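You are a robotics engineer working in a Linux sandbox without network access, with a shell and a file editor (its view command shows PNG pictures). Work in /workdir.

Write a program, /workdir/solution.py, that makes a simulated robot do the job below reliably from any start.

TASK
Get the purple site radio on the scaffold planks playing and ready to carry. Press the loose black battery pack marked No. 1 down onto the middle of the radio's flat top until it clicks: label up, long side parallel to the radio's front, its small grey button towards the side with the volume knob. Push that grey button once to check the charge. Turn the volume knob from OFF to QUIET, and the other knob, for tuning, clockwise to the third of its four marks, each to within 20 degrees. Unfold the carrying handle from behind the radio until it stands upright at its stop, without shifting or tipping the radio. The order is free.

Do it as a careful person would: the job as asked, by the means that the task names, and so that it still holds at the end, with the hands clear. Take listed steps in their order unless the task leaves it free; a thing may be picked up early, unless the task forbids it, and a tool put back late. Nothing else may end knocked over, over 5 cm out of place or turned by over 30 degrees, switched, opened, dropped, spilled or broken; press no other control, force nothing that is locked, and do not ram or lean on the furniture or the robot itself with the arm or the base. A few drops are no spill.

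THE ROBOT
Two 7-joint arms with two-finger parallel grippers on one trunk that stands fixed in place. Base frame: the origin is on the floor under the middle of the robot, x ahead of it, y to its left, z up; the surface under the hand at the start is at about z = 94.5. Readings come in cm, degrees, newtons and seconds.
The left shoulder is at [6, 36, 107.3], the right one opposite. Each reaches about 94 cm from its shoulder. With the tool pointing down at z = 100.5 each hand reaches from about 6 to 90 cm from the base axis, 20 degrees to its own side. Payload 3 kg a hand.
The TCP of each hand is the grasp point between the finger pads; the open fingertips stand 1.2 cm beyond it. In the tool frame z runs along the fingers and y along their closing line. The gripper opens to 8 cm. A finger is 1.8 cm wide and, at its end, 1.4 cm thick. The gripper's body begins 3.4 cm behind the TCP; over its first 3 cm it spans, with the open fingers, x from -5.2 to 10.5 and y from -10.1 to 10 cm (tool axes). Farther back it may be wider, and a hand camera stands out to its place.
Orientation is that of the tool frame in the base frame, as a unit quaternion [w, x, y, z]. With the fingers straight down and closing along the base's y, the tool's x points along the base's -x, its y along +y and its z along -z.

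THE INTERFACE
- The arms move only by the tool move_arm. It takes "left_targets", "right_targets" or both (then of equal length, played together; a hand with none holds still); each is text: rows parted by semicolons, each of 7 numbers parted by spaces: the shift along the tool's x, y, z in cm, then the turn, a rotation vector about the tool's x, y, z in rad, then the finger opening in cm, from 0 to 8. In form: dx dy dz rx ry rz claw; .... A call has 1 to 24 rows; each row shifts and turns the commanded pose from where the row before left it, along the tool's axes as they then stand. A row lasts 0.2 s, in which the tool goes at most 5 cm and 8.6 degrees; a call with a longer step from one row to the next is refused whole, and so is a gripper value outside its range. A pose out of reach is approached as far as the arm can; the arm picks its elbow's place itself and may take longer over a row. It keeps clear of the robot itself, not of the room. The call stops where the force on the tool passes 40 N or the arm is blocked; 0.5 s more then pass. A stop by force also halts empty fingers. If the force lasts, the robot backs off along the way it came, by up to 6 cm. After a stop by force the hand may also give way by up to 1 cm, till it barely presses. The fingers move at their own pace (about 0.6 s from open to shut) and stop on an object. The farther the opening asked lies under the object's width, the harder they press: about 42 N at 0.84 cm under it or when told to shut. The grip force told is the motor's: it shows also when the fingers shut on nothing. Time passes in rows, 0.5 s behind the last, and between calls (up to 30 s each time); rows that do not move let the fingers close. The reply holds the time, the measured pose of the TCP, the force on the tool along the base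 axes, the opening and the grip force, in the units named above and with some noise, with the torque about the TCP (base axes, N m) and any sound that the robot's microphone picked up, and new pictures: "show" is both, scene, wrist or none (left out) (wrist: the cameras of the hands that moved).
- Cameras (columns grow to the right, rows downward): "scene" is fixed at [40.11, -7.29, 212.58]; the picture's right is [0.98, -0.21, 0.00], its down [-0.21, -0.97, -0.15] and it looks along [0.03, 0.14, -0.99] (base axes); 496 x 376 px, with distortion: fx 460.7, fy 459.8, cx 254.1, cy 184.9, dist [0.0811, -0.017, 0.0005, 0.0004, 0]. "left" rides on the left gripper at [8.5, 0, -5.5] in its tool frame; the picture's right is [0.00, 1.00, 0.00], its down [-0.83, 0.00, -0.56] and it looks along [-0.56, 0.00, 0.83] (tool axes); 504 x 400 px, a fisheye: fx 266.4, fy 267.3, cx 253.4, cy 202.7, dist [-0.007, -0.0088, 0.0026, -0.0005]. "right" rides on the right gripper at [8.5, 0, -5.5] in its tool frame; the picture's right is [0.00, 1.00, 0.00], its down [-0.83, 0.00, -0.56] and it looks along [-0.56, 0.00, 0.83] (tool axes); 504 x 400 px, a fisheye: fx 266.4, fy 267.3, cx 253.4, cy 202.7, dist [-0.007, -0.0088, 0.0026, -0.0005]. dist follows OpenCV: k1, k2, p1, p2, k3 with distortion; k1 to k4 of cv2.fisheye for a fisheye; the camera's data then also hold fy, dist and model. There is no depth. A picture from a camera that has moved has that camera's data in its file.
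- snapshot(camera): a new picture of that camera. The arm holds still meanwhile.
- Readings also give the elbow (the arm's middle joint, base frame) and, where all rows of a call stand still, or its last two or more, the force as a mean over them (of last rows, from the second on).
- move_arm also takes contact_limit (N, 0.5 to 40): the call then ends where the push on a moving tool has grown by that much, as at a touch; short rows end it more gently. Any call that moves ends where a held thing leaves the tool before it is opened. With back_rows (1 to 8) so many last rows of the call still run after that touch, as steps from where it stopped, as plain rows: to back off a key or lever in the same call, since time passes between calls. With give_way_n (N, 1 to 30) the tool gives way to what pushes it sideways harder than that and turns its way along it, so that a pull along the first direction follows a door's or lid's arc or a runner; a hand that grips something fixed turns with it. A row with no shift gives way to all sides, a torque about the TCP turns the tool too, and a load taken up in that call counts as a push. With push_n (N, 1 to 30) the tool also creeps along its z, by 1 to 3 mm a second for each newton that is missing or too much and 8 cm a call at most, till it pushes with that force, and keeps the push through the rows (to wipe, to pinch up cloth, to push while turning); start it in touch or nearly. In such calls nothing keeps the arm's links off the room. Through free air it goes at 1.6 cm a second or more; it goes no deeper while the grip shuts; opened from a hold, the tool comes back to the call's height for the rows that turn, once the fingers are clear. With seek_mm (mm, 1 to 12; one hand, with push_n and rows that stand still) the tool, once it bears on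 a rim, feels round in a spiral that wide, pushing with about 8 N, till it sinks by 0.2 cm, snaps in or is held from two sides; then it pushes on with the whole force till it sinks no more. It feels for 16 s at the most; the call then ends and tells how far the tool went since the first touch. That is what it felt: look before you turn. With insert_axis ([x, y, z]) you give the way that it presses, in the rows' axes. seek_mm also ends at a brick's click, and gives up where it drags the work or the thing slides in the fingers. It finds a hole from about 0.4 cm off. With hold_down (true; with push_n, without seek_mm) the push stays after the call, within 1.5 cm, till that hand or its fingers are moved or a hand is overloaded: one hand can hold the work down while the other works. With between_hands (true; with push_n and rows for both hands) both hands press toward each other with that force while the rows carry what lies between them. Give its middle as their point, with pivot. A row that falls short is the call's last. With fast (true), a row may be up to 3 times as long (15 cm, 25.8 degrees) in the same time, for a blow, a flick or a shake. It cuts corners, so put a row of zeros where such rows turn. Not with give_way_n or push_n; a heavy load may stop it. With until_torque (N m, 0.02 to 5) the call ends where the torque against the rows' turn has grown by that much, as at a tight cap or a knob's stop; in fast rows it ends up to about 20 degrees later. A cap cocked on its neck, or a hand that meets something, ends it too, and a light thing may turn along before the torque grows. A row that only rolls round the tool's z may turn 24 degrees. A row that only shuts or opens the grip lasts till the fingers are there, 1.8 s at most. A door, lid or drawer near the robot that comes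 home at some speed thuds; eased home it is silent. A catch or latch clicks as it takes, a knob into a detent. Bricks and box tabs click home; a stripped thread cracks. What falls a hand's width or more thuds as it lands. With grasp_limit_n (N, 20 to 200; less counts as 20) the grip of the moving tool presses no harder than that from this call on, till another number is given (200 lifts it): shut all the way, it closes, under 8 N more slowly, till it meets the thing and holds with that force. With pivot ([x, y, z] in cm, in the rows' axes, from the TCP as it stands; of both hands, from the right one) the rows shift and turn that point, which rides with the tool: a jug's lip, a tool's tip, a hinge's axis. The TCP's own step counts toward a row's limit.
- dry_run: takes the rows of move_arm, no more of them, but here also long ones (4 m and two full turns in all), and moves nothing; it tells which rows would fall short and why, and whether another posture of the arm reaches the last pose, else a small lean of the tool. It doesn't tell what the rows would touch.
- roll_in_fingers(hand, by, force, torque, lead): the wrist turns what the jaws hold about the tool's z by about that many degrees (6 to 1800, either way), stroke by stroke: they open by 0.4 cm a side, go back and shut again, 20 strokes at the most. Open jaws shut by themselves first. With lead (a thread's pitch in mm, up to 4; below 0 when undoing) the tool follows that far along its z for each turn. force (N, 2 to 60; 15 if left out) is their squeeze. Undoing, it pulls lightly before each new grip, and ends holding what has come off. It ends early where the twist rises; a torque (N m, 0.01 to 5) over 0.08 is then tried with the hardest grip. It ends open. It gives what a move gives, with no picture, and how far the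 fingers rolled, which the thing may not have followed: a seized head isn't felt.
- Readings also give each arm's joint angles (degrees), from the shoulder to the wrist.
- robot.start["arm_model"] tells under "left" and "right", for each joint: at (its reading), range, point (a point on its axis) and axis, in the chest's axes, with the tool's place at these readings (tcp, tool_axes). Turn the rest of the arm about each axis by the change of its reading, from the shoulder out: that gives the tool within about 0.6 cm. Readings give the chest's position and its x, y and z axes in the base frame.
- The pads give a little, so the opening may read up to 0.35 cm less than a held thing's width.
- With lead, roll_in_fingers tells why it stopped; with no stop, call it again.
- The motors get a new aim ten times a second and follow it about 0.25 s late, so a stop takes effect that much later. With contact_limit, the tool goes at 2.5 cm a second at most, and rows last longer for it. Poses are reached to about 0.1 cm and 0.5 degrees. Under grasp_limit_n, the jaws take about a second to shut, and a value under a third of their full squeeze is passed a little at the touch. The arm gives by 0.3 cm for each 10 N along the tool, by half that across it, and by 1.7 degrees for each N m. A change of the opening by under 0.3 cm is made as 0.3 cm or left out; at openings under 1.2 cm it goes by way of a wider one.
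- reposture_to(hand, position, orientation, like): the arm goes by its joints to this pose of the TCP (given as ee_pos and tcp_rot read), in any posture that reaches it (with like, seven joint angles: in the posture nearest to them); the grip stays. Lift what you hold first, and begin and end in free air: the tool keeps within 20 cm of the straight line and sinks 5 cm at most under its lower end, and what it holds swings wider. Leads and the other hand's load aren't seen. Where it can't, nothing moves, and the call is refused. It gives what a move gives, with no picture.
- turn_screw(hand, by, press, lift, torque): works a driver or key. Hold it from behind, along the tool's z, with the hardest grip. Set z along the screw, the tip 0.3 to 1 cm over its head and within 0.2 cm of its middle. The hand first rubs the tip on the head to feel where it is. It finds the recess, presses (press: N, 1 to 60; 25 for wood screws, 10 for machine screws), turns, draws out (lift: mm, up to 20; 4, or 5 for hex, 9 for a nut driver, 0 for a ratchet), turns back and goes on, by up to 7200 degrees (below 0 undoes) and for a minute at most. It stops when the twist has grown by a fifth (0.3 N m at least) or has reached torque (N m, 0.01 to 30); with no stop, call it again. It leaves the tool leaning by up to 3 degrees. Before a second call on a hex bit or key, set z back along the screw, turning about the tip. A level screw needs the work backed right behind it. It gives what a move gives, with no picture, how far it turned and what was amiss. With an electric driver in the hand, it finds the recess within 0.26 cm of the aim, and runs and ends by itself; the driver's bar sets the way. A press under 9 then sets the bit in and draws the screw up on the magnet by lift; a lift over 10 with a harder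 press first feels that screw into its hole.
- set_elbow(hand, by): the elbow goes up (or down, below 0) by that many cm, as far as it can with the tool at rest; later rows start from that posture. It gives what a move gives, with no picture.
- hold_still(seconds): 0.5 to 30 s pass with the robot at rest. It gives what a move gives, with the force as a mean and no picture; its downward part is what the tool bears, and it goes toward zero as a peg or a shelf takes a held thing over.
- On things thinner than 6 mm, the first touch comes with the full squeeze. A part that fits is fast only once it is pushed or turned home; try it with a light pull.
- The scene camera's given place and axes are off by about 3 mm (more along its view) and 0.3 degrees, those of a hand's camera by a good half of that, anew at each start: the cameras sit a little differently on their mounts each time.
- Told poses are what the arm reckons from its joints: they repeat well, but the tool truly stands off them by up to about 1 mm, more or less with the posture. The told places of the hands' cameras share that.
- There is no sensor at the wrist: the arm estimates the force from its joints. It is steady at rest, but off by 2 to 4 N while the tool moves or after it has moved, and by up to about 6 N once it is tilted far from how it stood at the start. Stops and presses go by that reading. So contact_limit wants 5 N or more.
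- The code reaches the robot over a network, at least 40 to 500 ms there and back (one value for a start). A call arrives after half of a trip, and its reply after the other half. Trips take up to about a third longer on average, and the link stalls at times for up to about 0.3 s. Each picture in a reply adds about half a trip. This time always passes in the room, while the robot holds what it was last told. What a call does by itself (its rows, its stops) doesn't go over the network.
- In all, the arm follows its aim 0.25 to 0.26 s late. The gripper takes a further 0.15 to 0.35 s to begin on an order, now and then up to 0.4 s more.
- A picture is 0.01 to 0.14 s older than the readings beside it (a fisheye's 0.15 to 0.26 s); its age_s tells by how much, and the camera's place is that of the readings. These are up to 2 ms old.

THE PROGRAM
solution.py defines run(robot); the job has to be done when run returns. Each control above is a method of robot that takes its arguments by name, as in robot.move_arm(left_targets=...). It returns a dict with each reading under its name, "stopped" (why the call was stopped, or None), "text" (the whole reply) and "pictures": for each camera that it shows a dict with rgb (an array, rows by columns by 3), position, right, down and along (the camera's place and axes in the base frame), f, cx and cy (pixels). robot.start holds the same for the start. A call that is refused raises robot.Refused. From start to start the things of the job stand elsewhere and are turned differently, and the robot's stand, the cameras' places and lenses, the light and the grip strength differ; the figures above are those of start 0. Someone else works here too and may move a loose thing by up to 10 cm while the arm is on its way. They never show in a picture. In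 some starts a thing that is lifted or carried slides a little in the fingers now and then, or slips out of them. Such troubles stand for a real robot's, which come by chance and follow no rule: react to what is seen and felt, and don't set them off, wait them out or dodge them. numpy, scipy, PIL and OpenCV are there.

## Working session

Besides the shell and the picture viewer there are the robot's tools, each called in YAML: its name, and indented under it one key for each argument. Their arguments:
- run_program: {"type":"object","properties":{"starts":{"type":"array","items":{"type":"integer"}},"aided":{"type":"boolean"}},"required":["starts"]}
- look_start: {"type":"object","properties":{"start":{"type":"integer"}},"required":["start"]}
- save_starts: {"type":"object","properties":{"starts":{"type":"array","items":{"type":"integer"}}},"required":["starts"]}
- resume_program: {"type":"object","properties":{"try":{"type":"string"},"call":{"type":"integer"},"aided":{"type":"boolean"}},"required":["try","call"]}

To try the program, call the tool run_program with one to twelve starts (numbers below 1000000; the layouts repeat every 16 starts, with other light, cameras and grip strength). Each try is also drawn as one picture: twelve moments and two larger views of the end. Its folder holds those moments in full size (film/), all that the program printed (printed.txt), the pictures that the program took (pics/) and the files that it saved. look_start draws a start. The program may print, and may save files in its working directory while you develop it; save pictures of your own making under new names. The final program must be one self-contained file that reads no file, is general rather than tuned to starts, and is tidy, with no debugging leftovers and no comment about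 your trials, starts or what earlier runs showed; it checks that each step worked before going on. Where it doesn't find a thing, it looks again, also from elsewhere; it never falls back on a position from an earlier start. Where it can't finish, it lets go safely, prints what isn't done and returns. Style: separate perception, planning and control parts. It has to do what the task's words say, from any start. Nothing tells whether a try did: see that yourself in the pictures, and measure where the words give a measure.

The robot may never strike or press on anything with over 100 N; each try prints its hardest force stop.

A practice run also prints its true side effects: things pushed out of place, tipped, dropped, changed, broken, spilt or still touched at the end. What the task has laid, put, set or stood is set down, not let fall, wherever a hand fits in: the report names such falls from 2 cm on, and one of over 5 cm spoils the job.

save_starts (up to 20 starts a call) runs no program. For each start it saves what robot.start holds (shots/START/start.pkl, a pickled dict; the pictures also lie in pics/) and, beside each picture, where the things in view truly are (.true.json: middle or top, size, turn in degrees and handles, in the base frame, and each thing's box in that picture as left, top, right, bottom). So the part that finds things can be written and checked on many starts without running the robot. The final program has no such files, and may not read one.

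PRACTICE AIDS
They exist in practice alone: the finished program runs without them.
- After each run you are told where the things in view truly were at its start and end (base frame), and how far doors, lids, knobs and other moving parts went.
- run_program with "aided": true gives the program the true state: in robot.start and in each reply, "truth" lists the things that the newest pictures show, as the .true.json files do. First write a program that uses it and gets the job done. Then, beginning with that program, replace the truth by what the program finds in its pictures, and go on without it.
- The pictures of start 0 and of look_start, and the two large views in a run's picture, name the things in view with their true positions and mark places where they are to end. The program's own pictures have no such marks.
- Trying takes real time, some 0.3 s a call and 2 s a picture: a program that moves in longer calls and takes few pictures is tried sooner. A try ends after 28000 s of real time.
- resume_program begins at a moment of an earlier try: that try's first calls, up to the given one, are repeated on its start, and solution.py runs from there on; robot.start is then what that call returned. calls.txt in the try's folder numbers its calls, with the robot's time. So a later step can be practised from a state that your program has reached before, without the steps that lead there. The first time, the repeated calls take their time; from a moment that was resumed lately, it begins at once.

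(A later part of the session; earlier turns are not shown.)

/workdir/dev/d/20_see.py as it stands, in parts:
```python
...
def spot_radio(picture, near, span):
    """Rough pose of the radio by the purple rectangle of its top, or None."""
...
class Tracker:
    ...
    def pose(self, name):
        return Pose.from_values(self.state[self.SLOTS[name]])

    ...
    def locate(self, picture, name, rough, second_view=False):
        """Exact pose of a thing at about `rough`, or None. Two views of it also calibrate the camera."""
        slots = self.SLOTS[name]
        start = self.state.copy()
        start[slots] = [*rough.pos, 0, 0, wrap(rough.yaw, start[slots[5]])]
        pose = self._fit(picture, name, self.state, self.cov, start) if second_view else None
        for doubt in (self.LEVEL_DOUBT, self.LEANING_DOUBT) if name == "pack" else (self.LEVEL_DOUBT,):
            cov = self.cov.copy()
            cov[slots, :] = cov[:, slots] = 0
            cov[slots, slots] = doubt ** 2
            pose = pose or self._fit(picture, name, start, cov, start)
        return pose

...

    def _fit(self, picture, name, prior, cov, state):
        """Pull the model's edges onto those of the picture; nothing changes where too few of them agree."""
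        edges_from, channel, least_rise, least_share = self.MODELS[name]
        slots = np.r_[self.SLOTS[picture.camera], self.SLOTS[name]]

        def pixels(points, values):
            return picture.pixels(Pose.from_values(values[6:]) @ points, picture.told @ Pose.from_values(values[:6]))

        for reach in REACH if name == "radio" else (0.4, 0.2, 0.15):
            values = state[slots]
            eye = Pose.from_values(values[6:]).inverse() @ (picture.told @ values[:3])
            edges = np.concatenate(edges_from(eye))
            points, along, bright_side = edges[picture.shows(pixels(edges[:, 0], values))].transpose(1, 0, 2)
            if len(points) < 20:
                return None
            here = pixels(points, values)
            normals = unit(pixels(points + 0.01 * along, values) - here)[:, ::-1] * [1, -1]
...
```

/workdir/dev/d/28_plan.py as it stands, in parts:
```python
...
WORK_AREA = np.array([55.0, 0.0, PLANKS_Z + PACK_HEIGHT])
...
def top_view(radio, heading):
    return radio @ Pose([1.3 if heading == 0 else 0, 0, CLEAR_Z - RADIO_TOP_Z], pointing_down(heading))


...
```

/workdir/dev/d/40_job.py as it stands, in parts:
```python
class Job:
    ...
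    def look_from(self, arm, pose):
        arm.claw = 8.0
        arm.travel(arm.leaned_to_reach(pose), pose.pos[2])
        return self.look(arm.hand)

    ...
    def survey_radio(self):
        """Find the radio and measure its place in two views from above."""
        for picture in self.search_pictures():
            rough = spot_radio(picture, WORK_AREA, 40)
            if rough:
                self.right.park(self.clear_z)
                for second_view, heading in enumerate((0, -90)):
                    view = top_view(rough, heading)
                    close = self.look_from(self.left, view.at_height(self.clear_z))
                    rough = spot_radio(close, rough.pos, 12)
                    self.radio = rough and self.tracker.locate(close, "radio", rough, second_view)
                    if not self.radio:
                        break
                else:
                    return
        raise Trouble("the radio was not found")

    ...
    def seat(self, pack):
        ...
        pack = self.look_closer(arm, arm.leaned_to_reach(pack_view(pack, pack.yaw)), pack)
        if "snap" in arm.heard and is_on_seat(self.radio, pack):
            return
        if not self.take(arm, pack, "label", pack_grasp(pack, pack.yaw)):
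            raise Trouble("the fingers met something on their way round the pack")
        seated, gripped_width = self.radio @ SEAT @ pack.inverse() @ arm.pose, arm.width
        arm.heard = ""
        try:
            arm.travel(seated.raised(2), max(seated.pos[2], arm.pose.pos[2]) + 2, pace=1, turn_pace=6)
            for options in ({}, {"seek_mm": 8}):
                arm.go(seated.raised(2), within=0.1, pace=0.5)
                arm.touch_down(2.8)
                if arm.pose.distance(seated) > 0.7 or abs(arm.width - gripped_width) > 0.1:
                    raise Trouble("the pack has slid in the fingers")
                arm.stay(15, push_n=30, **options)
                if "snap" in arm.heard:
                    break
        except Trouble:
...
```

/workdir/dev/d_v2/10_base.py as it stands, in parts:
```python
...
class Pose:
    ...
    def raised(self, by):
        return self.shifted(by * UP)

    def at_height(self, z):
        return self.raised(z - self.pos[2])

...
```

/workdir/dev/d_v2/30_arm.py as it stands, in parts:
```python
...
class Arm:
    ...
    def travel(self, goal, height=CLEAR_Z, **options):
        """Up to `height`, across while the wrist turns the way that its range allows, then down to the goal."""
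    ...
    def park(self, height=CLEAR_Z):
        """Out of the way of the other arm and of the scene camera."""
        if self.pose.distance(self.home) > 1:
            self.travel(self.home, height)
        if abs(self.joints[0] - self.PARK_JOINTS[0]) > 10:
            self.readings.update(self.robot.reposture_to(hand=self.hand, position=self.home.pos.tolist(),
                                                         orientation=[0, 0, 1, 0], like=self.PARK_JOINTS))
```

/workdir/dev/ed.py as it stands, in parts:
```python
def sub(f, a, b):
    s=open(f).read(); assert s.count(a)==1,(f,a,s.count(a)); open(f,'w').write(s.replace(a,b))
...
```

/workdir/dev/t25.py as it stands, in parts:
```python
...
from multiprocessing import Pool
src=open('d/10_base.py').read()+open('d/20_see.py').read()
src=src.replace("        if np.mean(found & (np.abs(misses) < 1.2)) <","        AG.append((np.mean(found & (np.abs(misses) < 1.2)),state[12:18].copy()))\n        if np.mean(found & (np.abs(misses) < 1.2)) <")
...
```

```bash
cd /workdir/dev/d; cat ../ed.py; cat 90_dev.py; cat ../mk.sh ../l.sh ../m.sh ../k.sh; cat ../res.sh; python - <<'E'
exec(open('../ed.py').read())
sub('20_see.py','''        for reach in REACH if name == "radio" else (0.4, 0.2, 0.15):''','''        for reach in (*wide_reaches, 0.4, 0.2, 0.15):''')
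sub('20_see.py','''    def _fit(self, picture, name, prior, cov, state):''','''    def _fit(self, picture, name, prior, cov, state, wide_reaches=()):''')
sub('20_see.py','''            pose = pose or self._fit(picture, name, start, cov, start)''','''            pose = pose or self._fit(picture, name, start, cov, start, (1.6, 0.8) if name == "radio" else ())''')
sub('40_job.py','''            rough = spot_radio(picture, WORK_AREA, 40)
            if rough:
                self.right.park(self.clear_z)
                for second_view, heading in enumerate((0, -90)):
                    view = top_view(rough, heading)
                    close = self.look_from(self.left, view.at_height(self.clear_z))
                    rough = spot_radio(close, rough.pos, 12)
                    self.radio = rough and self.tracker.locate(close, "radio", rough, second_view)
                    if not self.radio:
                        break
                else:
                    return
''','''            radio = spot_radio(picture, WORK_AREA, 40)
            for second_view, heading in enumerate((0, -90)):
                if radio:
                    self.right.park(self.clear_z)
                    close = self.look_from(self.left, top_view(radio, heading).at_height(self.clear_z))
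                    rough = radio if second_view else spot_radio(close, radio.pos, 12)
                    radio = rough and self.tracker.locate(close, "radio", rough, second_view)
            if radio:
                self.radio = radio
                return
''')
sub('40_job.py','''            arm.travel(seated.raised(2), max(seated.pos[2], arm.pose.pos[2]) + 2, pace=1, turn_pace=6)
''','''            arm.travel(seated.raised(2), max(seated.pos[2], arm.pose.pos[2]) + 2, pace=1, turn_pace=6)
''')
E
```

```text
def sub(f, a, b):
    s=open(f).read(); assert s.count(a)==1,(f,a,s.count(a)); open(f,'w').write(s.replace(a,b))
def block(f, a, b, new):
    s=open(f).read(); i=s.index(a); j=s.index(b,i) if b else len(s); open(f,'w').write(s[:i]+new+s[j:])


# ---- dev wrapper
import pickle, traceback
np.set_printoptions(precision=2, suppress=True, linewidth=200)
def LOGT(*a): print(*a, file=open('log.txt', 'a'))
class Proxy:
    def __init__(s, r): s.r = r; s.start = r.start; s.Refused = r.Refused; s.n = 0; s.calls = 0; s.T = {}
    def __getattr__(s, name):
        def call(**k):
            s.calls += 1
            try: rep = getattr(s.r, name)(**k)
            except s.Refused as e: LOGT('REFUSED', name, e); raise
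            if name == 'snapshot':
                c = k['camera']; f = sys._getframe(2).f_code.co_name
                if f == 'look_from': f = sys._getframe(3).f_code.co_name
                pickle.dump({'pic': rep['pictures'][c], 'truth': rep.get('truth')}, open(f'{s.n:02d}_{f.replace("_","")}_{c}.pkl', 'wb'))
                s.T = {t['name']: t for t in rep.get('truth') or [] if not (t['name'] == 'battery pack' and t['centre'][1] > 34)}
                LOGT(f'#{s.calls} snap', s.n, c, f, ' '.join(f"{t['name'].split()[-2][:4]}:{t['centre'] if 'yaw' in t else ''}{t.get('yaw',t.get('now'))}/{t.get('tilt','')}" for t in s.T.values() if 'radio' in t['name'] or 'batt' in t['name'])); s.n += 1
            elif name != 'hold_still':
                h = k.get('hand') or ('left' if 'left_targets' in k else 'right'); known = ('time_s', 'left_', 'right_', 'chest', 'left joints', 'right joints', 'stopped')
                extra = [l[:170] for l in rep['text'].split('\n') if not l.startswith(known) and not l.startswith('stops so far')]
                opt = {a: b for a, b in k.items() if 'targets' not in a} if name == 'move_arm' else name
                LOGT(f'#{s.calls}', h[0], k.get(h + '_targets', '').count(';') + 1, opt or '', '>', rep['time_s'], rep[h + '_ee_pos'], 'F', rep[h + '_force'], 'w', rep[h + '_grip_width'], 'g', rep[h + '_finger_force'], 'q', [round(v) for v in rep[h + '_joint angles']], (rep['stopped'] or '')[:80].replace('the force on the tool changed by as', 'CONTACT'), extra or '')
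            return rep
        return call
import sys
def show(v):
    if isinstance(v, Pose): return f'<{v.pos} {v.yaw:.1f}>'
    if isinstance(v, tuple): return ' '.join(show(x) for x in v)
    return f'{v:.2f}' if isinstance(v, (float, np.floating)) else str(v)
def logged(f):
    def g(*a, **k):
        r = f(*a, **k); LOGT('   ', f.__name__, show(r)); return r
    return g
for _n in ('spot_pack', 'spot_radio', 'pointer_angle', 'handle_angle', 'lamps_lit', 'display_lit', 'label_shows'):
    globals()[_n] = logged(globals()[_n])
Tracker.locate = logged(Tracker.locate); Tracker.follow = logged(Tracker.follow)
def _ti(self, *a): LOGT('TROUBLE', *a); Exception.__init__(self, *a)
Trouble.__init__ = _ti
_run = run
def run(robot):
    if 'arm_model' not in robot.start:
        robot.start['arm_model'] = {h: {'point': [[6, 36 * s, 0]]} for h, s in (('left', 1), ('right', -1))}
    _run(Proxy(robot))
cd /workdir/dev/d; if [ "$1" = final ]; then cat [1-4]*.py > ../../solution.py; else cat [1-4]*.py 90_dev.py $1 > ../../solution.py; fi; python -m py_compile ../../solution.py
cat /workdir/runs/$1/log.txt | sed -E "s/ gaug:-?0.0\///; s/ volu:0.0\/ tuni:0.0\///; s/ carr:-?0.0\///; s/site:\[[^]]*\][-0-9.]*\/[0-9]*//; s/'hardest press[^']*'//; s/; the commanded pose[^[]*//" | cut -c1-${2:-230}
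sh /workdir/dev/l.sh $1 400 | sed -E 's/ q \[[^]]*\]//; s/much as was a.*//; s/stopped in row ([0-9]+) \([a-z]* hand\):/r\1/' | grep -v 'spot_radio\|survey_radio\|reposture_to' | cut -c1-${2:-170}
for r in "$@"; do echo == $r; sh /workdir/dev/m.sh $r | grep 'TROUBLE\|heard\|snap.*batt\|shows\|REFUSED\|reach\|left the\|_n.: 20}\|force on\|blocked\|None' | grep -v grasp_limit | awk '{k=$0; sub(/^#[0-9]+ snap [0-9]+ /,"",k); if (k!=p) print; p=k}' | cut -c1-170; done
sh /workdir/dev/mk.sh ../x_res.py; echo "PLACE=[$1,$2,100.3]" >> /workdir/solution.py
```

```bash
cd /workdir/dev; for s in 1009 1012 1017; do echo ==== $s; sh m.sh 046_start$s 200 | grep -n -B14 -A8 'slid in' | head -70; done
```

```text
==== 1009
61-#56 l 1  > 103.3 [52.16, 11.17, 134.18] F [-2.4, 0.5, 0.7] w 8.0 g 0.0  
62-#57 l 3  > 104.5 [52.28, 11.1, 134.27] F [-1.9, 1.0, 0.9] w 8.0 g 0.1  
63-#59 snap 10 left see_pack 
64-    spot_pack 0.74 <[ 52.31  11.22 126.5 ] 0.0>
65-    locate <[ 52.24  11.14 126.49] 0.1>
66-    follow <[ 53.77  16.06 120.74] -0.1>
67-#60 l 2  > 107.0 [52.18, 11.18, 128.76] F [-1.7, 1.2, 0.7] w 8.0 g 0.1  
68-#61 l 14 {'contact_limit': 8} > 110.4 [52.2, 11.14, 124.85] F [-1.0, 1.3, 1.7] w 8.0 g 0.1  
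69-#62 l 1 {'grasp_limit_n': 200} > 112.1 [52.22, 11.14, 124.86] F [-0.5, 2.5, 1.9] w 7.2 g 42.9  
70-#63 l 20  > 117.5 [51.42, 16.05, 126.81] F [-0.1, 0.3, -0.4] w 7.34 g 40.1  
71-#64 l 1  > 119.0 [51.31, 16.11, 127.16] F [-3.3, 0.1, 3.3] w 7.31 g 39.2  
72-#65 l 1  > 119.8 [51.31, 16.12, 127.15] F [-3.0, 0.5, 9.6] w 7.31 g 39.3  
73-#66 l 1  > 120.6 [51.38, 16.07, 127.13] F [-4.0, 1.4, 14.4] w 7.31 g 38.3  
74-#67 l 24 {'contact_limit': 6} > 122.1 [51.42, 16.22, 127.04] F [-1.2, 2.2, 0.7] w 7.29 g 37.4 r4 CONTACT 
75:TROUBLE the pack has slid in the fingers
76-#68 l 23 {'contact_limit': 6} > 123.5 [51.45, 16.22, 127.04] F [-1.0, 3.0, 3.6] w 7.29 g 37.6 r4 CONTACT 
77-#69 l 4 {'push_n': 12} > 124.9 [51.38, 16.22, 127.03] F [-1.1, 3.2, 11.4] w 7.29 g 37.8  
78-#70 l 3  > 126.1 [51.38, 16.22, 127.04] F [-1.1, 3.3, 11.4] w 7.29 g 38.0  
79-#71 l 2  > 127.0 [51.45, 16.22, 127.04] F [-0.2, 3.3, 3.9] w 7.29 g 37.5  
80-#72 l 3  > 128.3 [51.45, 16.22, 127.04] F [-0.1, 3.1, 3.8] w 7.29 g 37.8  
81-#73 l 1  > 129.9 [51.45, 16.22, 127.03] F [-1.5, -0.8, 1.5] w 8.0 g 0.0  
82-#74 l 5  > 131.5 [51.46, 15.99, 131.36] F [-2.0, -0.8, -1.0] w 8.0 g 0.0  
83-#75 l 3  > 132.8 [51.46, 16.01, 134.37] F [-1.6, 0.3, -0.1] w 8.0 g 0.2  
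==== 1012
63-#60 l 1  > 109.2 [55.67, -4.1, 134.24] F [0.2, 2.1, -1.2] w 8.01 g 0.0  
64-#61 l 3  > 110.4 [55.74, -4.18, 134.18] F [-1.5, 0.9, -1.2] w 8.01 g 0.1  
65-#63 snap 10 left see_pack 
66-    spot_pack 0.68 <[ 55.72  -4.04 126.59] 0.0>
67-    locate <[ 55.69  -4.1  126.58] -0.1>
68-    follow <[ 57.79   0.93 120.85] -0.1>
69-#64 l 2  > 113.0 [55.68, -4.12, 128.92] F [0.6, 1.0, -1.8] w 8.01 g 0.1  
70-#65 l 14 {'contact_limit': 8} > 116.4 [55.63, -4.08, 124.88] F [-1.5, 1.4, -1.0] w 8.01 g 0.0  
71-#66 l 1 {'grasp_limit_n': 200} > 118.1 [55.62, -4.08, 124.89] F [-0.5, -0.4, -1.3] w 7.2 g 24.8  
72-#67 l 19  > 123.3 [55.43, 0.95, 126.94] F [-0.8, 1.2, -0.4] w 7.33 g 24.6  
73-#68 l 1  > 124.1 [55.45, 1.09, 126.99] F [-0.8, 1.5, -1.1] w 7.33 g 24.5  
74-#69 l 1  > 124.9 [55.3, 0.96, 126.99] F [-2.1, 0.8, -1.5] w 7.33 g 24.4  
75-#70 l 1  > 125.7 [55.43, 1.01, 126.94] F [-0.8, 1.9, -2.2] w 7.33 g 24.9  
76-#71 l 24 {'contact_limit': 6} > 127.8 [55.41, 1.06, 126.73] F [-1.0, 2.6, -0.7] w 7.31 g 24.1 r8 CONTACT 
77:TROUBLE the pack has slid in the fingers
78-#72 l 23 {'contact_limit': 6} > 129.5 [55.39, 1.05, 126.7] F [-1.5, 1.2, 1.7] w 7.31 g 24.6 r5 CONTACT 
79-#73 l 4 {'push_n': 12} > 130.9 [55.38, 1.05, 126.7] F [-0.7, 1.6, 12.3] w 7.31 g 24.4  
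80-#74 l 3  > 132.1 [55.38, 1.05, 126.7] F [-0.8, 1.3, 12.4] w 7.31 g 24.1  
81-#75 l 2  > 133.1 [55.39, 1.05, 126.7] F [-0.1, 1.8, 4.9] w 7.31 g 24.0  
82-#76 l 3  > 134.3 [55.39, 1.05, 126.7] F [-0.3, 2.0, 5.8] w 7.31 g 24.2  
83-#77 l 1  > 135.1 [55.41, 1.05, 126.69] F [0.7, 0.1, 2.7] w 7.31 g 24.4  
84-#78 l 3  > 136.3 [55.43, 1.05, 126.69] F [-0.5, 2.6, 2.5] w 7.28 g 23.9  
85-#79 l 1  > 138.2 [55.42, 1.03, 126.34] F [-1.3, 0.7, 1.0] w 8.01 g 0.1  
==== 1017
```

```bash
cd /workdir/dev; sh mk.sh && echo built
```

```text
built
```

run_program:
  starts: [1019,1020,1021,1022,1023,1024,1025,1026,1027,1028,1029,1030]

```text
start 1019: the program ran to its end; ended at 304 s after 167 calls; force stops 0; side effects: none; picture: runs/047_start1019/film.png
truly, at the start (base frame, cm): site radio middle [56.6, 12.5, 108.3], turned -90.0 degrees; battery gauge button middle [46.0, -18.0, 100.7], slid to -0.0 (shut 0.0, open 0.3); radio volume knob middle [48.5, 17.5, 108.0], turned to 0.0 degrees (shut 0.0, open 180.0); radio tuning knob middle [48.5, 7.5, 108.0], turned to 0.0 degrees (shut 0.0, open 210.0); radio carrying handle middle [76.2, 12.5, 118.8], turned to -0.0 degrees (shut 0.0, open 90.0)
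truly, at the end (base frame, cm): site radio middle [56.2, 12.6, 108.3], turned -89.0 degrees; battery gauge button middle [54.8, 14.5, 126.9], slid to -0.0 (shut 0.0, open 0.3); radio volume knob middle [48.0, 17.5, 107.8], turned to 90.0 degrees (shut 0.0, open 180.0); radio tuning knob middle [48.2, 7.5, 107.8], turned to 139.8 degrees (shut 0.0, open 210.0); radio carrying handle middle [63.2, 12.6, 131.1], turned to 90.0 degrees (shut 0.0, open 90.0); screw gun bit middle [28.2, 32.8, 98.2], turned to -0.2 degrees (shut 0.0, open 360.0); screw gun trigger middle [39.4, 43.6, 98.1], slid to -0.0 (shut 0.0, open 0.8)
truly, parts that move: battery gauge button slides from 0 (shut) to 3 (open) mm: -0 at the start, -0 to 2.5 on the way, -0 at the end; radio volume knob turns from 0 (shut) to 180 (open) degrees: 0 at the start, 0 to 90.2 on the way, 90 at the end; radio tuning knob turns from 0 (shut) to 210 (open) degrees: 0 at the start, 0 to 140 on the way, 139.8 at the end; radio carrying handle turns from 0 (shut) to 90 (open) degrees: -0 at the start, -0 to 90 on the way, 90 at the end; screw gun bit turns from 0 (shut) to 360 (open) degrees: -0.2 at the start, -0.2 to -0.2 on the way, -0.2 at the end; screw gun trigger slides from 0 (shut) to 8 (open) mm: -0 at the start, -0 to -0 on the way, -0 at the end; laser pendulum switch turns from 0 (shut) to 60 (open) degrees: -0 at the start, -0 to -0 on the way, -0 at the end; screw gun direction switch turns from 0 (shut) to 60 (open) degrees: 0 at the start, 0 to 0 on the way, 0 at the end

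start 1020: the program ran to its end; ended at 306 s after 178 calls; force stops 0; side effects: none; picture: runs/047_start1020/film.png
truly, at the start (base frame, cm): site radio middle [53.0, 11.0, 108.3], turned -90.0 degrees; battery gauge button middle [46.0, -13.0, 100.7], slid to -0.0 (shut 0.0, open 0.3); radio volume knob middle [44.9, 16.0, 108.0], turned to 0.0 degrees (shut 0.0, open 180.0); radio tuning knob middle [44.9, 6.0, 108.0], turned to 0.0 degrees (shut 0.0, open 210.0); radio carrying handle middle [72.6, 11.0, 118.8], turned to -0.0 degrees (shut 0.0, open 90.0)
truly, at the end (base frame, cm): site radio middle [52.8, 11.0, 108.3], turned -90.0 degrees; battery gauge button middle [51.4, 13.0, 126.9], slid to -0.0 (shut 0.0, open 0.3); radio volume knob middle [44.6, 16.0, 107.8], turned to 90.0 degrees (shut 0.0, open 180.0); radio tuning knob middle [44.6, 6.0, 107.8], turned to 139.7 degrees (shut 0.0, open 210.0); radio carrying handle middle [59.7, 11.0, 131.1], turned to 90.0 degrees (shut 0.0, open 90.0); screw gun bit middle [28.2, 37.8, 98.2], turned to -0.2 degrees (shut 0.0, open 360.0); battery pack middle [51.4, 11.0, 123.6], turned -91.0 degrees
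truly, parts that move: battery gauge button slides from 0 (shut) to 3 (open) mm: -0 at the start, -0 to 1.7 on the way, -0 at the end; radio volume knob turns from 0 (shut) to 180 (open) degrees: 0 at the start, 0 to 90.2 on the way, 90 at the end; radio tuning knob turns from 0 (shut) to 210 (open) degrees: 0 at the start, 0 to 139.7 on the way, 139.7 at the end; radio carrying handle turns from 0 (shut) to 90 (open) degrees: -0 at the start, -0 to 90 on the way, 90 at the end; screw gun bit turns from 0 (shut) to 360 (open) degrees: -0.2 at the start, -0.2 to -0.2 on the way, -0.2 at the end; laser pendulum switch turns from 0 (shut) to 60 (open) degrees: -0 at the start, -0 to -0 on the way, -0 at the end; bit case lid turns from 0 (shut) to 120 (open) degrees: -0 at the start, -0 to -0 on the way, -0 at the end

start 1021: the program ran to its end; ended at 406 s after 201 calls; force stops 0; side effects: none; picture: runs/047_start1021/film.png
truly, at the start (base frame, cm): site radio middle [61.6, 15.5, 108.3], turned -90.0 degrees; radio volume knob middle [53.5, 20.5, 108.0], turned to 0.0 degrees (shut 0.0, open 180.0); radio tuning knob middle [53.5, 10.5, 108.0], turned to 0.0 degrees (shut 0.0, open 210.0); radio carrying handle middle [81.2, 15.5, 118.8], turned to -0.0 degrees (shut 0.0, open 90.0)
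truly, at the end (base frame, cm): site radio middle [61.4, 15.5, 108.3], turned -90.0 degrees; battery gauge button middle [60.0, 17.5, 126.9], slid to -0.0 (shut 0.0, open 0.3); radio volume knob middle [53.3, 20.5, 107.8], turned to 90.0 degrees (shut 0.0, open 180.0); radio tuning knob middle [53.3, 10.5, 107.8], turned to 140.5 degrees (shut 0.0, open 210.0); radio carrying handle middle [68.4, 15.5, 131.1], turned to 90.0 degrees (shut 0.0, open 90.0); screw gun bit middle [33.2, 47.8, 98.2], turned to -0.2 degrees (shut 0.0, open 360.0)
truly, parts that move: radio volume knob turns from 0 (shut) to 180 (open) degrees: 0 at the start, 0 to 90.3 on the way, 90 at the end; radio tuning knob turns from 0 (shut) to 210 (open) degrees: 0 at the start, 0 to 140.5 on the way, 140.5 at the end; radio carrying handle turns from 0 (shut) to 90 (open) degrees: -0 at the start, -0 to 90 on the way, 90 at the end; screw gun bit turns from 0 (shut) to 360 (open) degrees: -0.2 at the start, -0.2 to -0.2 on the way, -0.2 at the end; battery gauge button slides from 0 (shut) to 3 (open) mm: -0 at the start, -0 to 2.3 on the way, -0 at the end; laser pendulum switch turns from 0 (shut) to 60 (open) degrees: -0 at the start, -0 to -0 on the way, -0 at the end; screw gun trigger slides from 0 (shut) to 8 (open) mm: -0 at the start, -0 to -0 on the way, -0 at the end; bit case lid turns from 0 (shut) to 120 (open) degrees: -0 at the start, -0 to -0 on the way, -0 at the end

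start 1022: the program ran to its end; ended at 334 s after 168 calls; force stops 0; side effects: none; picture: runs/047_start1022/film.png
truly, at the start (base frame, cm): site radio middle [56.6, 9.0, 108.3], turned -90.0 degrees; battery gauge button middle [46.0, -18.0, 100.7], slid to -0.0 (shut 0.0, open 0.3); radio volume knob middle [48.5, 14.0, 108.0], turned to 0.0 degrees (shut 0.0, open 180.0); radio tuning knob middle [48.5, 4.0, 108.0], turned to 0.0 degrees (shut 0.0, open 210.0); radio carrying handle middle [76.2, 9.0, 118.8], turned to -0.0 degrees (shut 0.0, open 90.0)
truly, at the end (base frame, cm): site radio middle [56.2, 9.1, 108.3], turned -89.0 degrees; battery gauge button middle [54.8, 11.0, 126.9], slid to -0.0 (shut 0.0, open 0.3); radio volume knob middle [48.1, 14.0, 107.8], turned to 90.0 degrees (shut 0.0, open 180.0); radio tuning knob middle [48.2, 4.0, 107.8], turned to 140.2 degrees (shut 0.0, open 210.0); radio carrying handle middle [63.2, 9.1, 131.1], turned to 90.0 degrees (shut 0.0, open 90.0); screw gun bit middle [28.2, 32.8, 98.2], turned to -0.2 degrees (shut 0.0, open 360.0)
truly, parts that move: battery gauge button slides from 0 (shut) to 3 (open) mm: -0 at the start, -0 to 2.3 on the way, -0 at the end; radio volume knob turns from 0 (shut) to 180 (open) degrees: 0 at the start, 0 to 90.3 on the way, 90 at the end; radio tuning knob turns from 0 (shut) to 210 (open) degrees: 0 at the start, 0 to 140.2 on the way, 140.2 at the end; radio carrying handle turns from 0 (shut) to 90 (open) degrees: -0 at the start, -0 to 90 on the way, 90 at the end; screw gun bit turns from 0 (shut) to 360 (open) degrees: -0.2 at the start, -0.2 to -0.2 on the way, -0.2 at the end; screw gun trigger slides from 0 (shut) to 8 (open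) mm: -0 at the start, -0 to -0 on the way, -0 at the end; laser pendulum switch turns from 0 (shut) to 60 (open) degrees: -0 at the start, -0 to -0 on the way, -0 at the end; bit case lid turns from 0 (shut) to 120 (open) degrees: -0 at the start, -0 to -0 on the way, -0 at the end

start 1023: the program ran to its end; ended at 359 s after 165 calls; force stops 0; side effects: none; picture: runs/047_start1023/film.png
truly, at the start (base frame, cm): site radio middle [56.6, 9.0, 108.3], turned -90.0 degrees; battery gauge button middle [46.0, -18.0, 100.7], slid to -0.0 (shut 0.0, open 0.3); radio volume knob middle [48.5, 14.0, 108.0], turned to 0.0 degrees (shut 0.0, open 180.0); radio tuning knob middle [48.5, 4.0, 108.0], turned to 0.0 degrees (shut 0.0, open 210.0); radio carrying handle middle [76.2, 9.0, 118.8], turned to -0.0 degrees (shut 0.0, open 90.0)
truly, at the end (base frame, cm): site radio middle [56.4, 9.0, 108.3], turned -90.0 degrees; battery gauge button middle [54.9, 11.0, 126.9], slid to -0.0 (shut 0.0, open 0.3); radio volume knob middle [48.2, 14.0, 107.8], turned to 90.0 degrees (shut 0.0, open 180.0); radio tuning knob middle [48.3, 4.0, 107.8], turned to 140.5 degrees (shut 0.0, open 210.0); radio carrying handle middle [63.4, 9.0, 131.1], turned to 90.0 degrees (shut 0.0, open 90.0); screw gun bit middle [28.2, 32.8, 98.2], turned to -0.2 degrees (shut 0.0, open 360.0); screw gun trigger middle [39.4, 43.6, 98.1], slid to -0.0 (shut 0.0, open 0.8)
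truly, parts that move: battery gauge button slides from 0 (shut) to 3 (open) mm: -0 at the start, -0 to 2.2 on the way, -0 at the end; radio volume knob turns from 0 (shut) to 180 (open) degrees: 0 at the start, 0 to 90 on the way, 90 at the end; radio tuning knob turns from 0 (shut) to 210 (open) degrees: 0 at the start, 0 to 140.5 on the way, 140.5 at the end; radio carrying handle turns from 0 (shut) to 90 (open) degrees: -0 at the start, -0 to 90 on the way, 90 at the end; screw gun bit turns from 0 (shut) to 360 (open) degrees: -0.2 at the start, -0.2 to -0.2 on the way, -0.2 at the end; screw gun trigger slides from 0 (shut) to 8 (open) mm: -0 at the start, -0 to -0 on the way, -0 at the end; laser pendulum switch turns from 0 (shut) to 60 (open) degrees: -0 at the start, -0 to -0 on the way, -0 at the end; bit case lid turns from 0 (shut) to 120 (open) degrees: -0 at the start, -0 to -0 on the way, -0 at the end

start 1024: the program ran to its end; ended at 324 s after 178 calls; force stops 0; side effects: none; picture: runs/047_start1024/film.png
truly, at the start (base frame, cm): site radio middle [54.3, 11.0, 108.3], turned -90.0 degrees; battery gauge button middle [51.0, -13.0, 100.7], slid to -0.0 (shut 0.0, open 0.3); radio volume knob middle [46.2, 16.0, 108.0], turned to 0.0 degrees (shut 0.0, open 180.0); radio tuning knob middle [46.2, 6.0, 108.0], turned to 0.0 degrees (shut 0.0, open 210.0); radio carrying handle middle [73.9, 11.0, 118.8], turned to -0.0 degrees (shut 0.0, open 90.0)
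truly, at the end (base frame, cm): site radio middle [54.0, 11.0, 108.3], turned -89.0 degrees; battery gauge button middle [52.5, 13.0, 126.9], slid to -0.0 (shut 0.0, open 0.3); radio volume knob middle [45.8, 16.0, 107.8], turned to 90.1 degrees (shut 0.0, open 180.0); radio tuning knob middle [45.9, 6.0, 107.8], turned to 139.7 degrees (shut 0.0, open 210.0); radio carrying handle middle [61.0, 11.1, 131.1], turned to 90.0 degrees (shut 0.0, open 90.0); screw gun bit middle [33.2, 37.8, 98.2], turned to -0.2 degrees (shut 0.0, open 360.0)
truly, parts that move: battery gauge button slides from 0 (shut) to 3 (open) mm: -0 at the start, -0 to 2.2 on the way, -0 at the end; radio volume knob turns from 0 (shut) to 180 (open) degrees: 0 at the start, 0 to 90.5 on the way, 90.1 at the end; radio tuning knob turns from 0 (shut) to 210 (open) degrees: 0 at the start, 0 to 139.7 on the way, 139.7 at the end; radio carrying handle turns from 0 (shut) to 90 (open) degrees: -0 at the start, -0 to 90 on the way, 90 at the end; screw gun bit turns from 0 (shut) to 360 (open) degrees: -0.2 at the start, -0.2 to -0.2 on the way, -0.2 at the end; laser pendulum switch turns from 0 (shut) to 60 (open) degrees: -0 at the start, -0 to -0 on the way, -0 at the end; screw gun trigger slides from 0 (shut) to 8 (open) mm: -0 at the start, -0 to -0 on the way, -0 at the end; bit case lid turns from 0 (shut) to 120 (open) degrees: -0 at the start, -0 to -0 on the way, -0 at the end

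start 1025: the program ran to its end; ended at 431 s after 226 calls; force stops 0; side effects: none; picture: runs/047_start1025/film.png
truly, at the start (base frame, cm): site radio middle [52.5, 16.0, 108.3], turned -90.0 degrees; battery gauge button middle [46.0, -8.0, 100.7], slid to -0.0 (shut 0.0, open 0.3); radio volume knob middle [44.4, 21.0, 108.0], turned to 0.0 degrees (shut 0.0, open 180.0); radio tuning knob middle [44.4, 11.0, 108.0], turned to 0.0 degrees (shut 0.0, open 210.0); radio carrying handle middle [72.1, 16.0, 118.8], turned to -0.0 degrees (shut 0.0, open 90.0)
truly, at the end (base frame, cm): site radio middle [52.1, 16.1, 108.3], turned -89.0 degrees; battery gauge button middle [50.6, 18.1, 126.9], slid to -0.0 (shut 0.0, open 0.3); radio volume knob middle [43.9, 21.0, 107.8], turned to 90.0 degrees (shut 0.0, open 180.0); radio tuning knob middle [44.0, 11.0, 107.8], turned to 139.5 degrees (shut 0.0, open 210.0); radio carrying handle middle [59.1, 16.2, 131.1], turned to 90.0 degrees (shut 0.0, open 90.0); battery pack middle [50.7, 16.1, 123.6], turned -90.0 degrees; screw gun bit middle [28.2, 42.8, 98.2], turned to -0.2 degrees (shut 0.0, open 360.0)
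truly, parts that move: battery gauge button slides from 0 (shut) to 3 (open) mm: -0 at the start, -0 to 2.3 on the way, -0 at the end; radio volume knob turns from 0 (shut) to 180 (open) degrees: 0 at the start, 0 to 90.2 on the way, 90 at the end; radio tuning knob turns from 0 (shut) to 210 (open) degrees: 0 at the start, 0 to 139.8 on the way, 139.5 at the end; radio carrying handle turns from 0 (shut) to 90 (open) degrees: -0 at the start, -0 to 90 on the way, 90 at the end; screw gun bit turns from 0 (shut) to 360 (open) degrees: -0.2 at the start, -0.2 to -0.2 on the way, -0.2 at the end; laser pendulum switch turns from 0 (shut) to 60 (open) degrees: -0 at the start, -0 to -0 on the way, -0 at the end; screw gun trigger slides from 0 (shut) to 8 (open) mm: -0 at the start, -0 to -0 on the way, -0 at the end; bit case lid turns from 0 (shut) to 120 (open) degrees: -0 at the start, -0 to -0 on the way, -0 at the end

start 1026: the program ran to its end; ended at 308 s after 177 calls; force stops 1, the hardest at 40 N; side effects: none; picture: runs/047_start1026/film.png
truly, at the start (base frame, cm): site radio middle [52.5, 16.0, 108.3], turned -90.0 degrees; battery gauge button middle [46.0, -8.0, 100.7], slid to -0.0 (shut 0.0, open 0.3); radio volume knob middle [44.4, 21.0, 108.0], turned to 0.0 degrees (shut 0.0, open 180.0); radio tuning knob middle [44.4, 11.0, 108.0], turned to 0.0 degrees (shut 0.0, open 210.0); radio carrying handle middle [72.1, 16.0, 118.8], turned to -0.0 degrees (shut 0.0, open 90.0)
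truly, at the end (base frame, cm): site radio middle [52.2, 16.0, 108.3], turned -90.0 degrees; battery gauge button middle [50.7, 18.0, 126.9], slid to -0.0 (shut 0.0, open 0.3); radio volume knob middle [44.0, 21.0, 107.8], turned to 90.0 degrees (shut 0.0, open 180.0); radio tuning knob middle [44.1, 11.0, 107.8], turned to 139.5 degrees (shut 0.0, open 210.0); radio carrying handle middle [59.1, 16.1, 131.1], turned to 90.0 degrees (shut 0.0, open 90.0); battery pack middle [50.8, 16.0, 123.6], turned -90.0 degrees; screw gun bit middle [28.2, 42.8, 98.2], turned to -0.2 degrees (shut 0.0, open 360.0)
truly, parts that move: battery gauge button slides from 0 (shut) to 3 (open) mm: -0 at the start, -0 to 1.8 on the way, -0 at the end; radio volume knob turns from 0 (shut) to 180 (open) degrees: 0 at the start, 0 to 90.3 on the way, 90 at the end; radio tuning knob turns from 0 (shut) to 210 (open) degrees: 0 at the start, 0 to 139.5 on the way, 139.5 at the end; radio carrying handle turns from 0 (shut) to 90 (open) degrees: -0 at the start, -0 to 90 on the way, 90 at the end; screw gun bit turns from 0 (shut) to 360 (open) degrees: -0.2 at the start, -0.2 to -0.2 on the way, -0.2 at the end; laser pendulum switch turns from 0 (shut) to 60 (open) degrees: -0 at the start, -0 to -0 on the way, -0 at the end; screw gun trigger slides from 0 (shut) to 8 (open) mm: -0 at the start, -0 to -0 on the way, -0 at the end; bit case lid turns from 0 (shut) to 120 (open) degrees: -0 at the start, -0 to -0 on the way, -0 at the end

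start 1027: the program ran to its end; ended at 346 s after 167 calls; force stops 0; side effects: none; picture: runs/047_start1027/film.png
truly, at the start (base frame, cm): site radio middle [55.4, 18.9, 108.3], turned -87.0 degrees; battery gauge button middle [46.0, -8.0, 100.7], slid to -0.0 (shut 0.0, open 0.3); radio volume knob middle [47.0, 23.4, 108.0], turned to 0.0 degrees (shut 0.0, open 180.0); radio tuning knob middle [47.6, 13.4, 108.0], turned to 0.0 degrees (shut 0.0, open 210.0); radio carrying handle middle [75.0, 20.1, 118.8], turned to -0.0 degrees (shut 0.0, open 90.0)
truly, at the end (base frame, cm): site radio middle [55.0, 18.9, 108.3], turned -86.0 degrees; battery gauge button middle [53.4, 20.8, 126.9], slid to -0.0 (shut 0.0, open 0.3); radio volume knob middle [46.6, 23.3, 107.8], turned to 90.1 degrees (shut 0.0, open 180.0); radio tuning knob middle [47.3, 13.4, 107.8], turned to 139.4 degrees (shut 0.0, open 210.0); radio carrying handle middle [62.0, 19.4, 131.1], turned to 90.0 degrees (shut 0.0, open 90.0); battery pack middle [53.6, 18.8, 123.6], turned -86.0 degrees; screw gun bit middle [28.2, 42.8, 98.2], turned to -0.2 degrees (shut 0.0, open 360.0)
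truly, parts that move: battery gauge button slides from 0 (shut) to 3 (open) mm: -0 at the start, -0 to 2.3 on the way, -0 at the end; radio volume knob turns from 0 (shut) to 180 (open) degrees: 0 at the start, 0 to 90.6 on the way, 90.1 at the end; radio tuning knob turns from 0 (shut) to 210 (open) degrees: 0 at the start, 0 to 139.8 on the way, 139.4 at the end; radio carrying handle turns from 0 (shut) to 90 (open) degrees: -0 at the start, -0 to 90 on the way, 90 at the end; screw gun bit turns from 0 (shut) to 360 (open) degrees: -0.2 at the start, -0.2 to -0.2 on the way, -0.2 at the end; laser pendulum switch turns from 0 (shut) to 60 (open) degrees: -0 at the start, -0 to -0 on the way, -0 at the end; bit case lid turns from 0 (shut) to 120 (open) degrees: -0 at the start, -0 to -0 on the way, -0 at the end

start 1028: the program ran to its end; ended at 400 s after 210 calls; force stops 0; side effects: none; picture: runs/047_start1028/film.png
truly, at the start (base frame, cm): site radio middle [56.6, 1.0, 108.3], turned -90.0 degrees; battery gauge button middle [51.0, -23.0, 100.7], slid to -0.0 (shut 0.0, open 0.3); radio volume knob middle [48.5, 6.0, 108.0], turned to 0.0 degrees (shut 0.0, open 180.0); radio tuning knob middle [48.5, -4.0, 108.0], turned to 0.0 degrees (shut 0.0, open 210.0); radio carrying handle middle [76.2, 1.0, 118.8], turned to -0.0 degrees (shut 0.0, open 90.0)
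truly, at the end (base frame, cm): site radio middle [56.3, 1.1, 108.3], turned -90.0 degrees; battery gauge button middle [54.8, 3.0, 126.9], slid to -0.0 (shut 0.0, open 0.3); radio volume knob middle [48.1, 6.0, 107.8], turned to 90.0 degrees (shut 0.0, open 180.0); radio tuning knob middle [48.2, -4.0, 107.8], turned to 139.6 degrees (shut 0.0, open 210.0); radio carrying handle middle [63.3, 1.1, 131.1], turned to 90.0 degrees (shut 0.0, open 90.0)
truly, parts that move: battery gauge button slides from 0 (shut) to 3 (open) mm: -0 at the start, -0 to 2 on the way, -0 at the end; radio volume knob turns from 0 (shut) to 180 (open) degrees: 0 at the start, 0 to 90 on the way, 90 at the end; radio tuning knob turns from 0 (shut) to 210 (open) degrees: 0 at the start, 0 to 139.6 on the way, 139.6 at the end; radio carrying handle turns from 0 (shut) to 90 (open) degrees: -0 at the start, -0 to 90 on the way, 90 at the end; screw gun bit turns from 0 (shut) to 360 (open) degrees: -0.2 at the start, -0.2 to -0.2 on the way, -0.2 at the end; laser pendulum switch turns from 0 (shut) to 60 (open) degrees: -0 at the start, -0 to -0 on the way, -0 at the end; screw gun trigger slides from 0 (shut) to 8 (open) mm: -0 at the start, -0 to -0 on the way, -0 at the end; bit case lid turns from 0 (shut) to 120 (open) degrees: -0 at the start, -0 to -0 on the way, -0 at the end

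start 1029: the program ran to its end; ended at 338 s after 186 calls; force stops 0; side effects: none; picture: runs/047_start1029/film.png
truly, at the start (base frame, cm): site radio middle [56.6, 11.3, 108.3], turned -90.0 degrees; radio volume knob middle [48.5, 16.3, 108.0], turned to 0.0 degrees (shut 0.0, open 180.0); radio tuning knob middle [48.5, 6.3, 108.0], turned to 0.0 degrees (shut 0.0, open 210.0); radio carrying handle middle [76.2, 11.3, 118.8], turned to -0.0 degrees (shut 0.0, open 90.0)
truly, at the end (base frame, cm): site radio middle [56.2, 11.4, 108.3], turned -89.0 degrees; battery gauge button middle [54.7, 13.3, 126.9], slid to -0.0 (shut 0.0, open 0.3); radio volume knob middle [48.0, 16.3, 107.8], turned to 90.1 degrees (shut 0.0, open 180.0); radio tuning knob middle [48.1, 6.3, 107.8], turned to 140.0 degrees (shut 0.0, open 210.0); radio carrying handle middle [63.2, 11.5, 131.1], turned to 90.0 degrees (shut 0.0, open 90.0); screw gun bit middle [28.2, 42.8, 98.2], turned to -0.2 degrees (shut 0.0, open 360.0)
truly, parts that move: radio volume knob turns from 0 (shut) to 180 (open) degrees: 0 at the start, 0 to 90.6 on the way, 90.1 at the end; radio tuning knob turns from 0 (shut) to 210 (open) degrees: 0 at the start, 0 to 140 on the way, 140 at the end; radio carrying handle turns from 0 (shut) to 90 (open) degrees: -0 at the start, -0 to 90 on the way, 90 at the end; screw gun bit turns from 0 (shut) to 360 (open) degrees: -0.2 at the start, -0.2 to -0.2 on the way, -0.2 at the end; battery gauge button slides from 0 (shut) to 3 (open) mm: -0 at the start, -0 to 2.5 on the way, -0 at the end; laser pendulum switch turns from 0 (shut) to 60 (open) degrees: -0 at the start, -0 to -0 on the way, -0 at the end; screw gun trigger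 slides from 0 (shut) to 8 (open) mm: -0 at the start, -0 to -0 on the way, -0 at the end; bit case lid turns from 0 (shut) to 120 (open) degrees: -0 at the start, -0 to -0 on the way, -0 at the end

start 1030: the program ran to its end; ended at 351 s after 186 calls; force stops 0; side effects: none; picture: runs/047_start1030/film.png
truly, at the start (base frame, cm): site radio middle [51.2, 7.6, 108.3], turned -94.0 degrees; battery gauge button middle [51.0, -13.0, 100.7], slid to -0.0 (shut 0.0, open 0.3); radio volume knob middle [43.4, 13.1, 108.0], turned to 0.0 degrees (shut 0.0, open 180.0); radio tuning knob middle [42.8, 3.1, 108.0], turned to 0.0 degrees (shut 0.0, open 210.0); radio carrying handle middle [70.7, 6.3, 118.8], turned to -0.0 degrees (shut 0.0, open 90.0)
truly, at the end (base frame, cm): site radio middle [51.0, 7.6, 108.3], turned -94.0 degrees; battery gauge button middle [49.7, 9.7, 126.9], slid to -0.0 (shut 0.0, open 0.3); radio volume knob middle [43.2, 13.1, 107.8], turned to 90.1 degrees (shut 0.0, open 180.0); radio tuning knob middle [42.5, 3.1, 107.8], turned to 139.9 degrees (shut 0.0, open 210.0); radio carrying handle middle [57.9, 7.1, 131.1], turned to 90.0 degrees (shut 0.0, open 90.0); screw gun bit middle [33.2, 37.8, 98.2], turned to -0.2 degrees (shut 0.0, open 360.0)
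truly, parts that move: battery gauge button slides from 0 (shut) to 3 (open) mm: -0 at the start, -0 to 2.6 on the way, -0 at the end; radio volume knob turns from 0 (shut) to 180 (open) degrees: 0 at the start, 0 to 90.3 on the way, 90.1 at the end; radio tuning knob turns from 0 (shut) to 210 (open) degrees: 0 at the start, 0 to 139.9 on the way, 139.9 at the end; radio carrying handle turns from 0 (shut) to 90 (open) degrees: -0 at the start, -0 to 90 on the way, 90 at the end; screw gun bit turns from 0 (shut) to 360 (open) degrees: -0.2 at the start, -0.2 to -0.2 on the way, -0.2 at the end; laser pendulum switch turns from 0 (shut) to 60 (open) degrees: -0 at the start, -0 to -0 on the way, -0 at the end; screw gun trigger slides from 0 (shut) to 8 (open) mm: -0 at the start, -0 to -0 on the way, -0 at the end; bit case lid turns from 0 (shut) to 120 (open) degrees: -0 at the start, -0 to -0 on the way, -0 at the end
```

```bash
cd /workdir/dev; for s in $(seq 1019 1030); do echo "== $s $(cat ../runs/047_start$s/printed.txt | head -3)"; sh m.sh 047_start$s 200 | grep 'TROUBLE\|REFUSED\|reach\|left the\|force on\|blocked\|None\|heard' | grep -v 'heard.*click' | cut -c1-190; done
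```

```text
== 1019 
#61 l 15 {'push_n': 30} > 111.5 [55.17, 12.66, 124.82] F [-2.5, 1.2, 24.6] w 7.21 g 39.9  ['heard: snap']
== 1020 
#72 l 15 {'push_n': 30} > 129.5 [51.62, 11.01, 124.65] F [-2.5, -1.5, 24.8] w 7.2 g 41.1  ['heard: snap']
== 1021 
#92 l 15 {'push_n': 30} > 197.1 [60.2, 15.49, 124.73] F [-3.4, 4.1, 23.9] w 7.22 g 30.8  ['heard: snap']
#196 l 5  > 391.6 [70.89, 29.52, 138.61] F [-0.7, 0.1, 0.0] w 7.96 g 0.1  ['left hand out of reach, approached as far as the arm can: row 4 (row 4: the arm is stretched; short by 1.6 cm and 
== 1022 
#60 l 15 {'push_n': 30} > 119.7 [55.25, 9.14, 124.91] F [-2.9, 3.8, 24.0] w 7.2 g 27.6  ['heard: snap']
== 1023 
#59 l 15 {'push_n': 30} > 130.6 [55.29, 9.0, 124.79] F [-1.6, -1.1, 24.0] w 7.2 g 28.5  ['heard: snap']
== 1024 
#70 l 15 {'push_n': 30} > 133.2 [53.2, 10.98, 124.87] F [-1.9, 3.4, 23.1] w 7.2 g 41.7  ['heard: snap']
== 1025 
TROUBLE the right hand did not get where it was sent (r5 the held thing left the tool
TROUBLE the pack is not in the fingers
#117 l 15 {'push_n': 30} > 231.7 [51.15, 16.05, 124.75] F [-1.9, 1.7, 23.8] w 7.2 g 25.0  ['heard: snap']
== 1026 
#28 r 12 {'contact_limit': 6} > 48.6 [48.04, -6.93, 101.81] F [0.9, 0.9, 0.6] w 6.99 g 0.0 r8 the force on the tool passed its limit at 40 N (t 
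#71 l 15 {'push_n': 30} > 129.2 [51.33, 16.09, 124.78] F [-3.3, 1.7, 23.5] w 7.2 g 44.9  ['heard: snap']
== 1027 
#59 l 15 {'push_n': 30} > 125.4 [54.2, 18.91, 124.69] F [-4.0, 1.2, 25.1] w 7.2 g 28.9  ['heard: snap']
== 1028 
TROUBLE the pack has slid in the fingers
== 1029 
#76 l 15 {'push_n': 30} > 148.7 [55.23, 11.28, 124.81] F [-3.4, -2.4, 23.8] w 7.19 g 25.7  ['heard: snap']
== 1030 
#80 l 15 {'push_n': 30} > 156.4 [49.99, 7.75, 124.72] F [-3.3, 5.9, 23.6] w 7.2 g 30.1  ['heard: snap']
```

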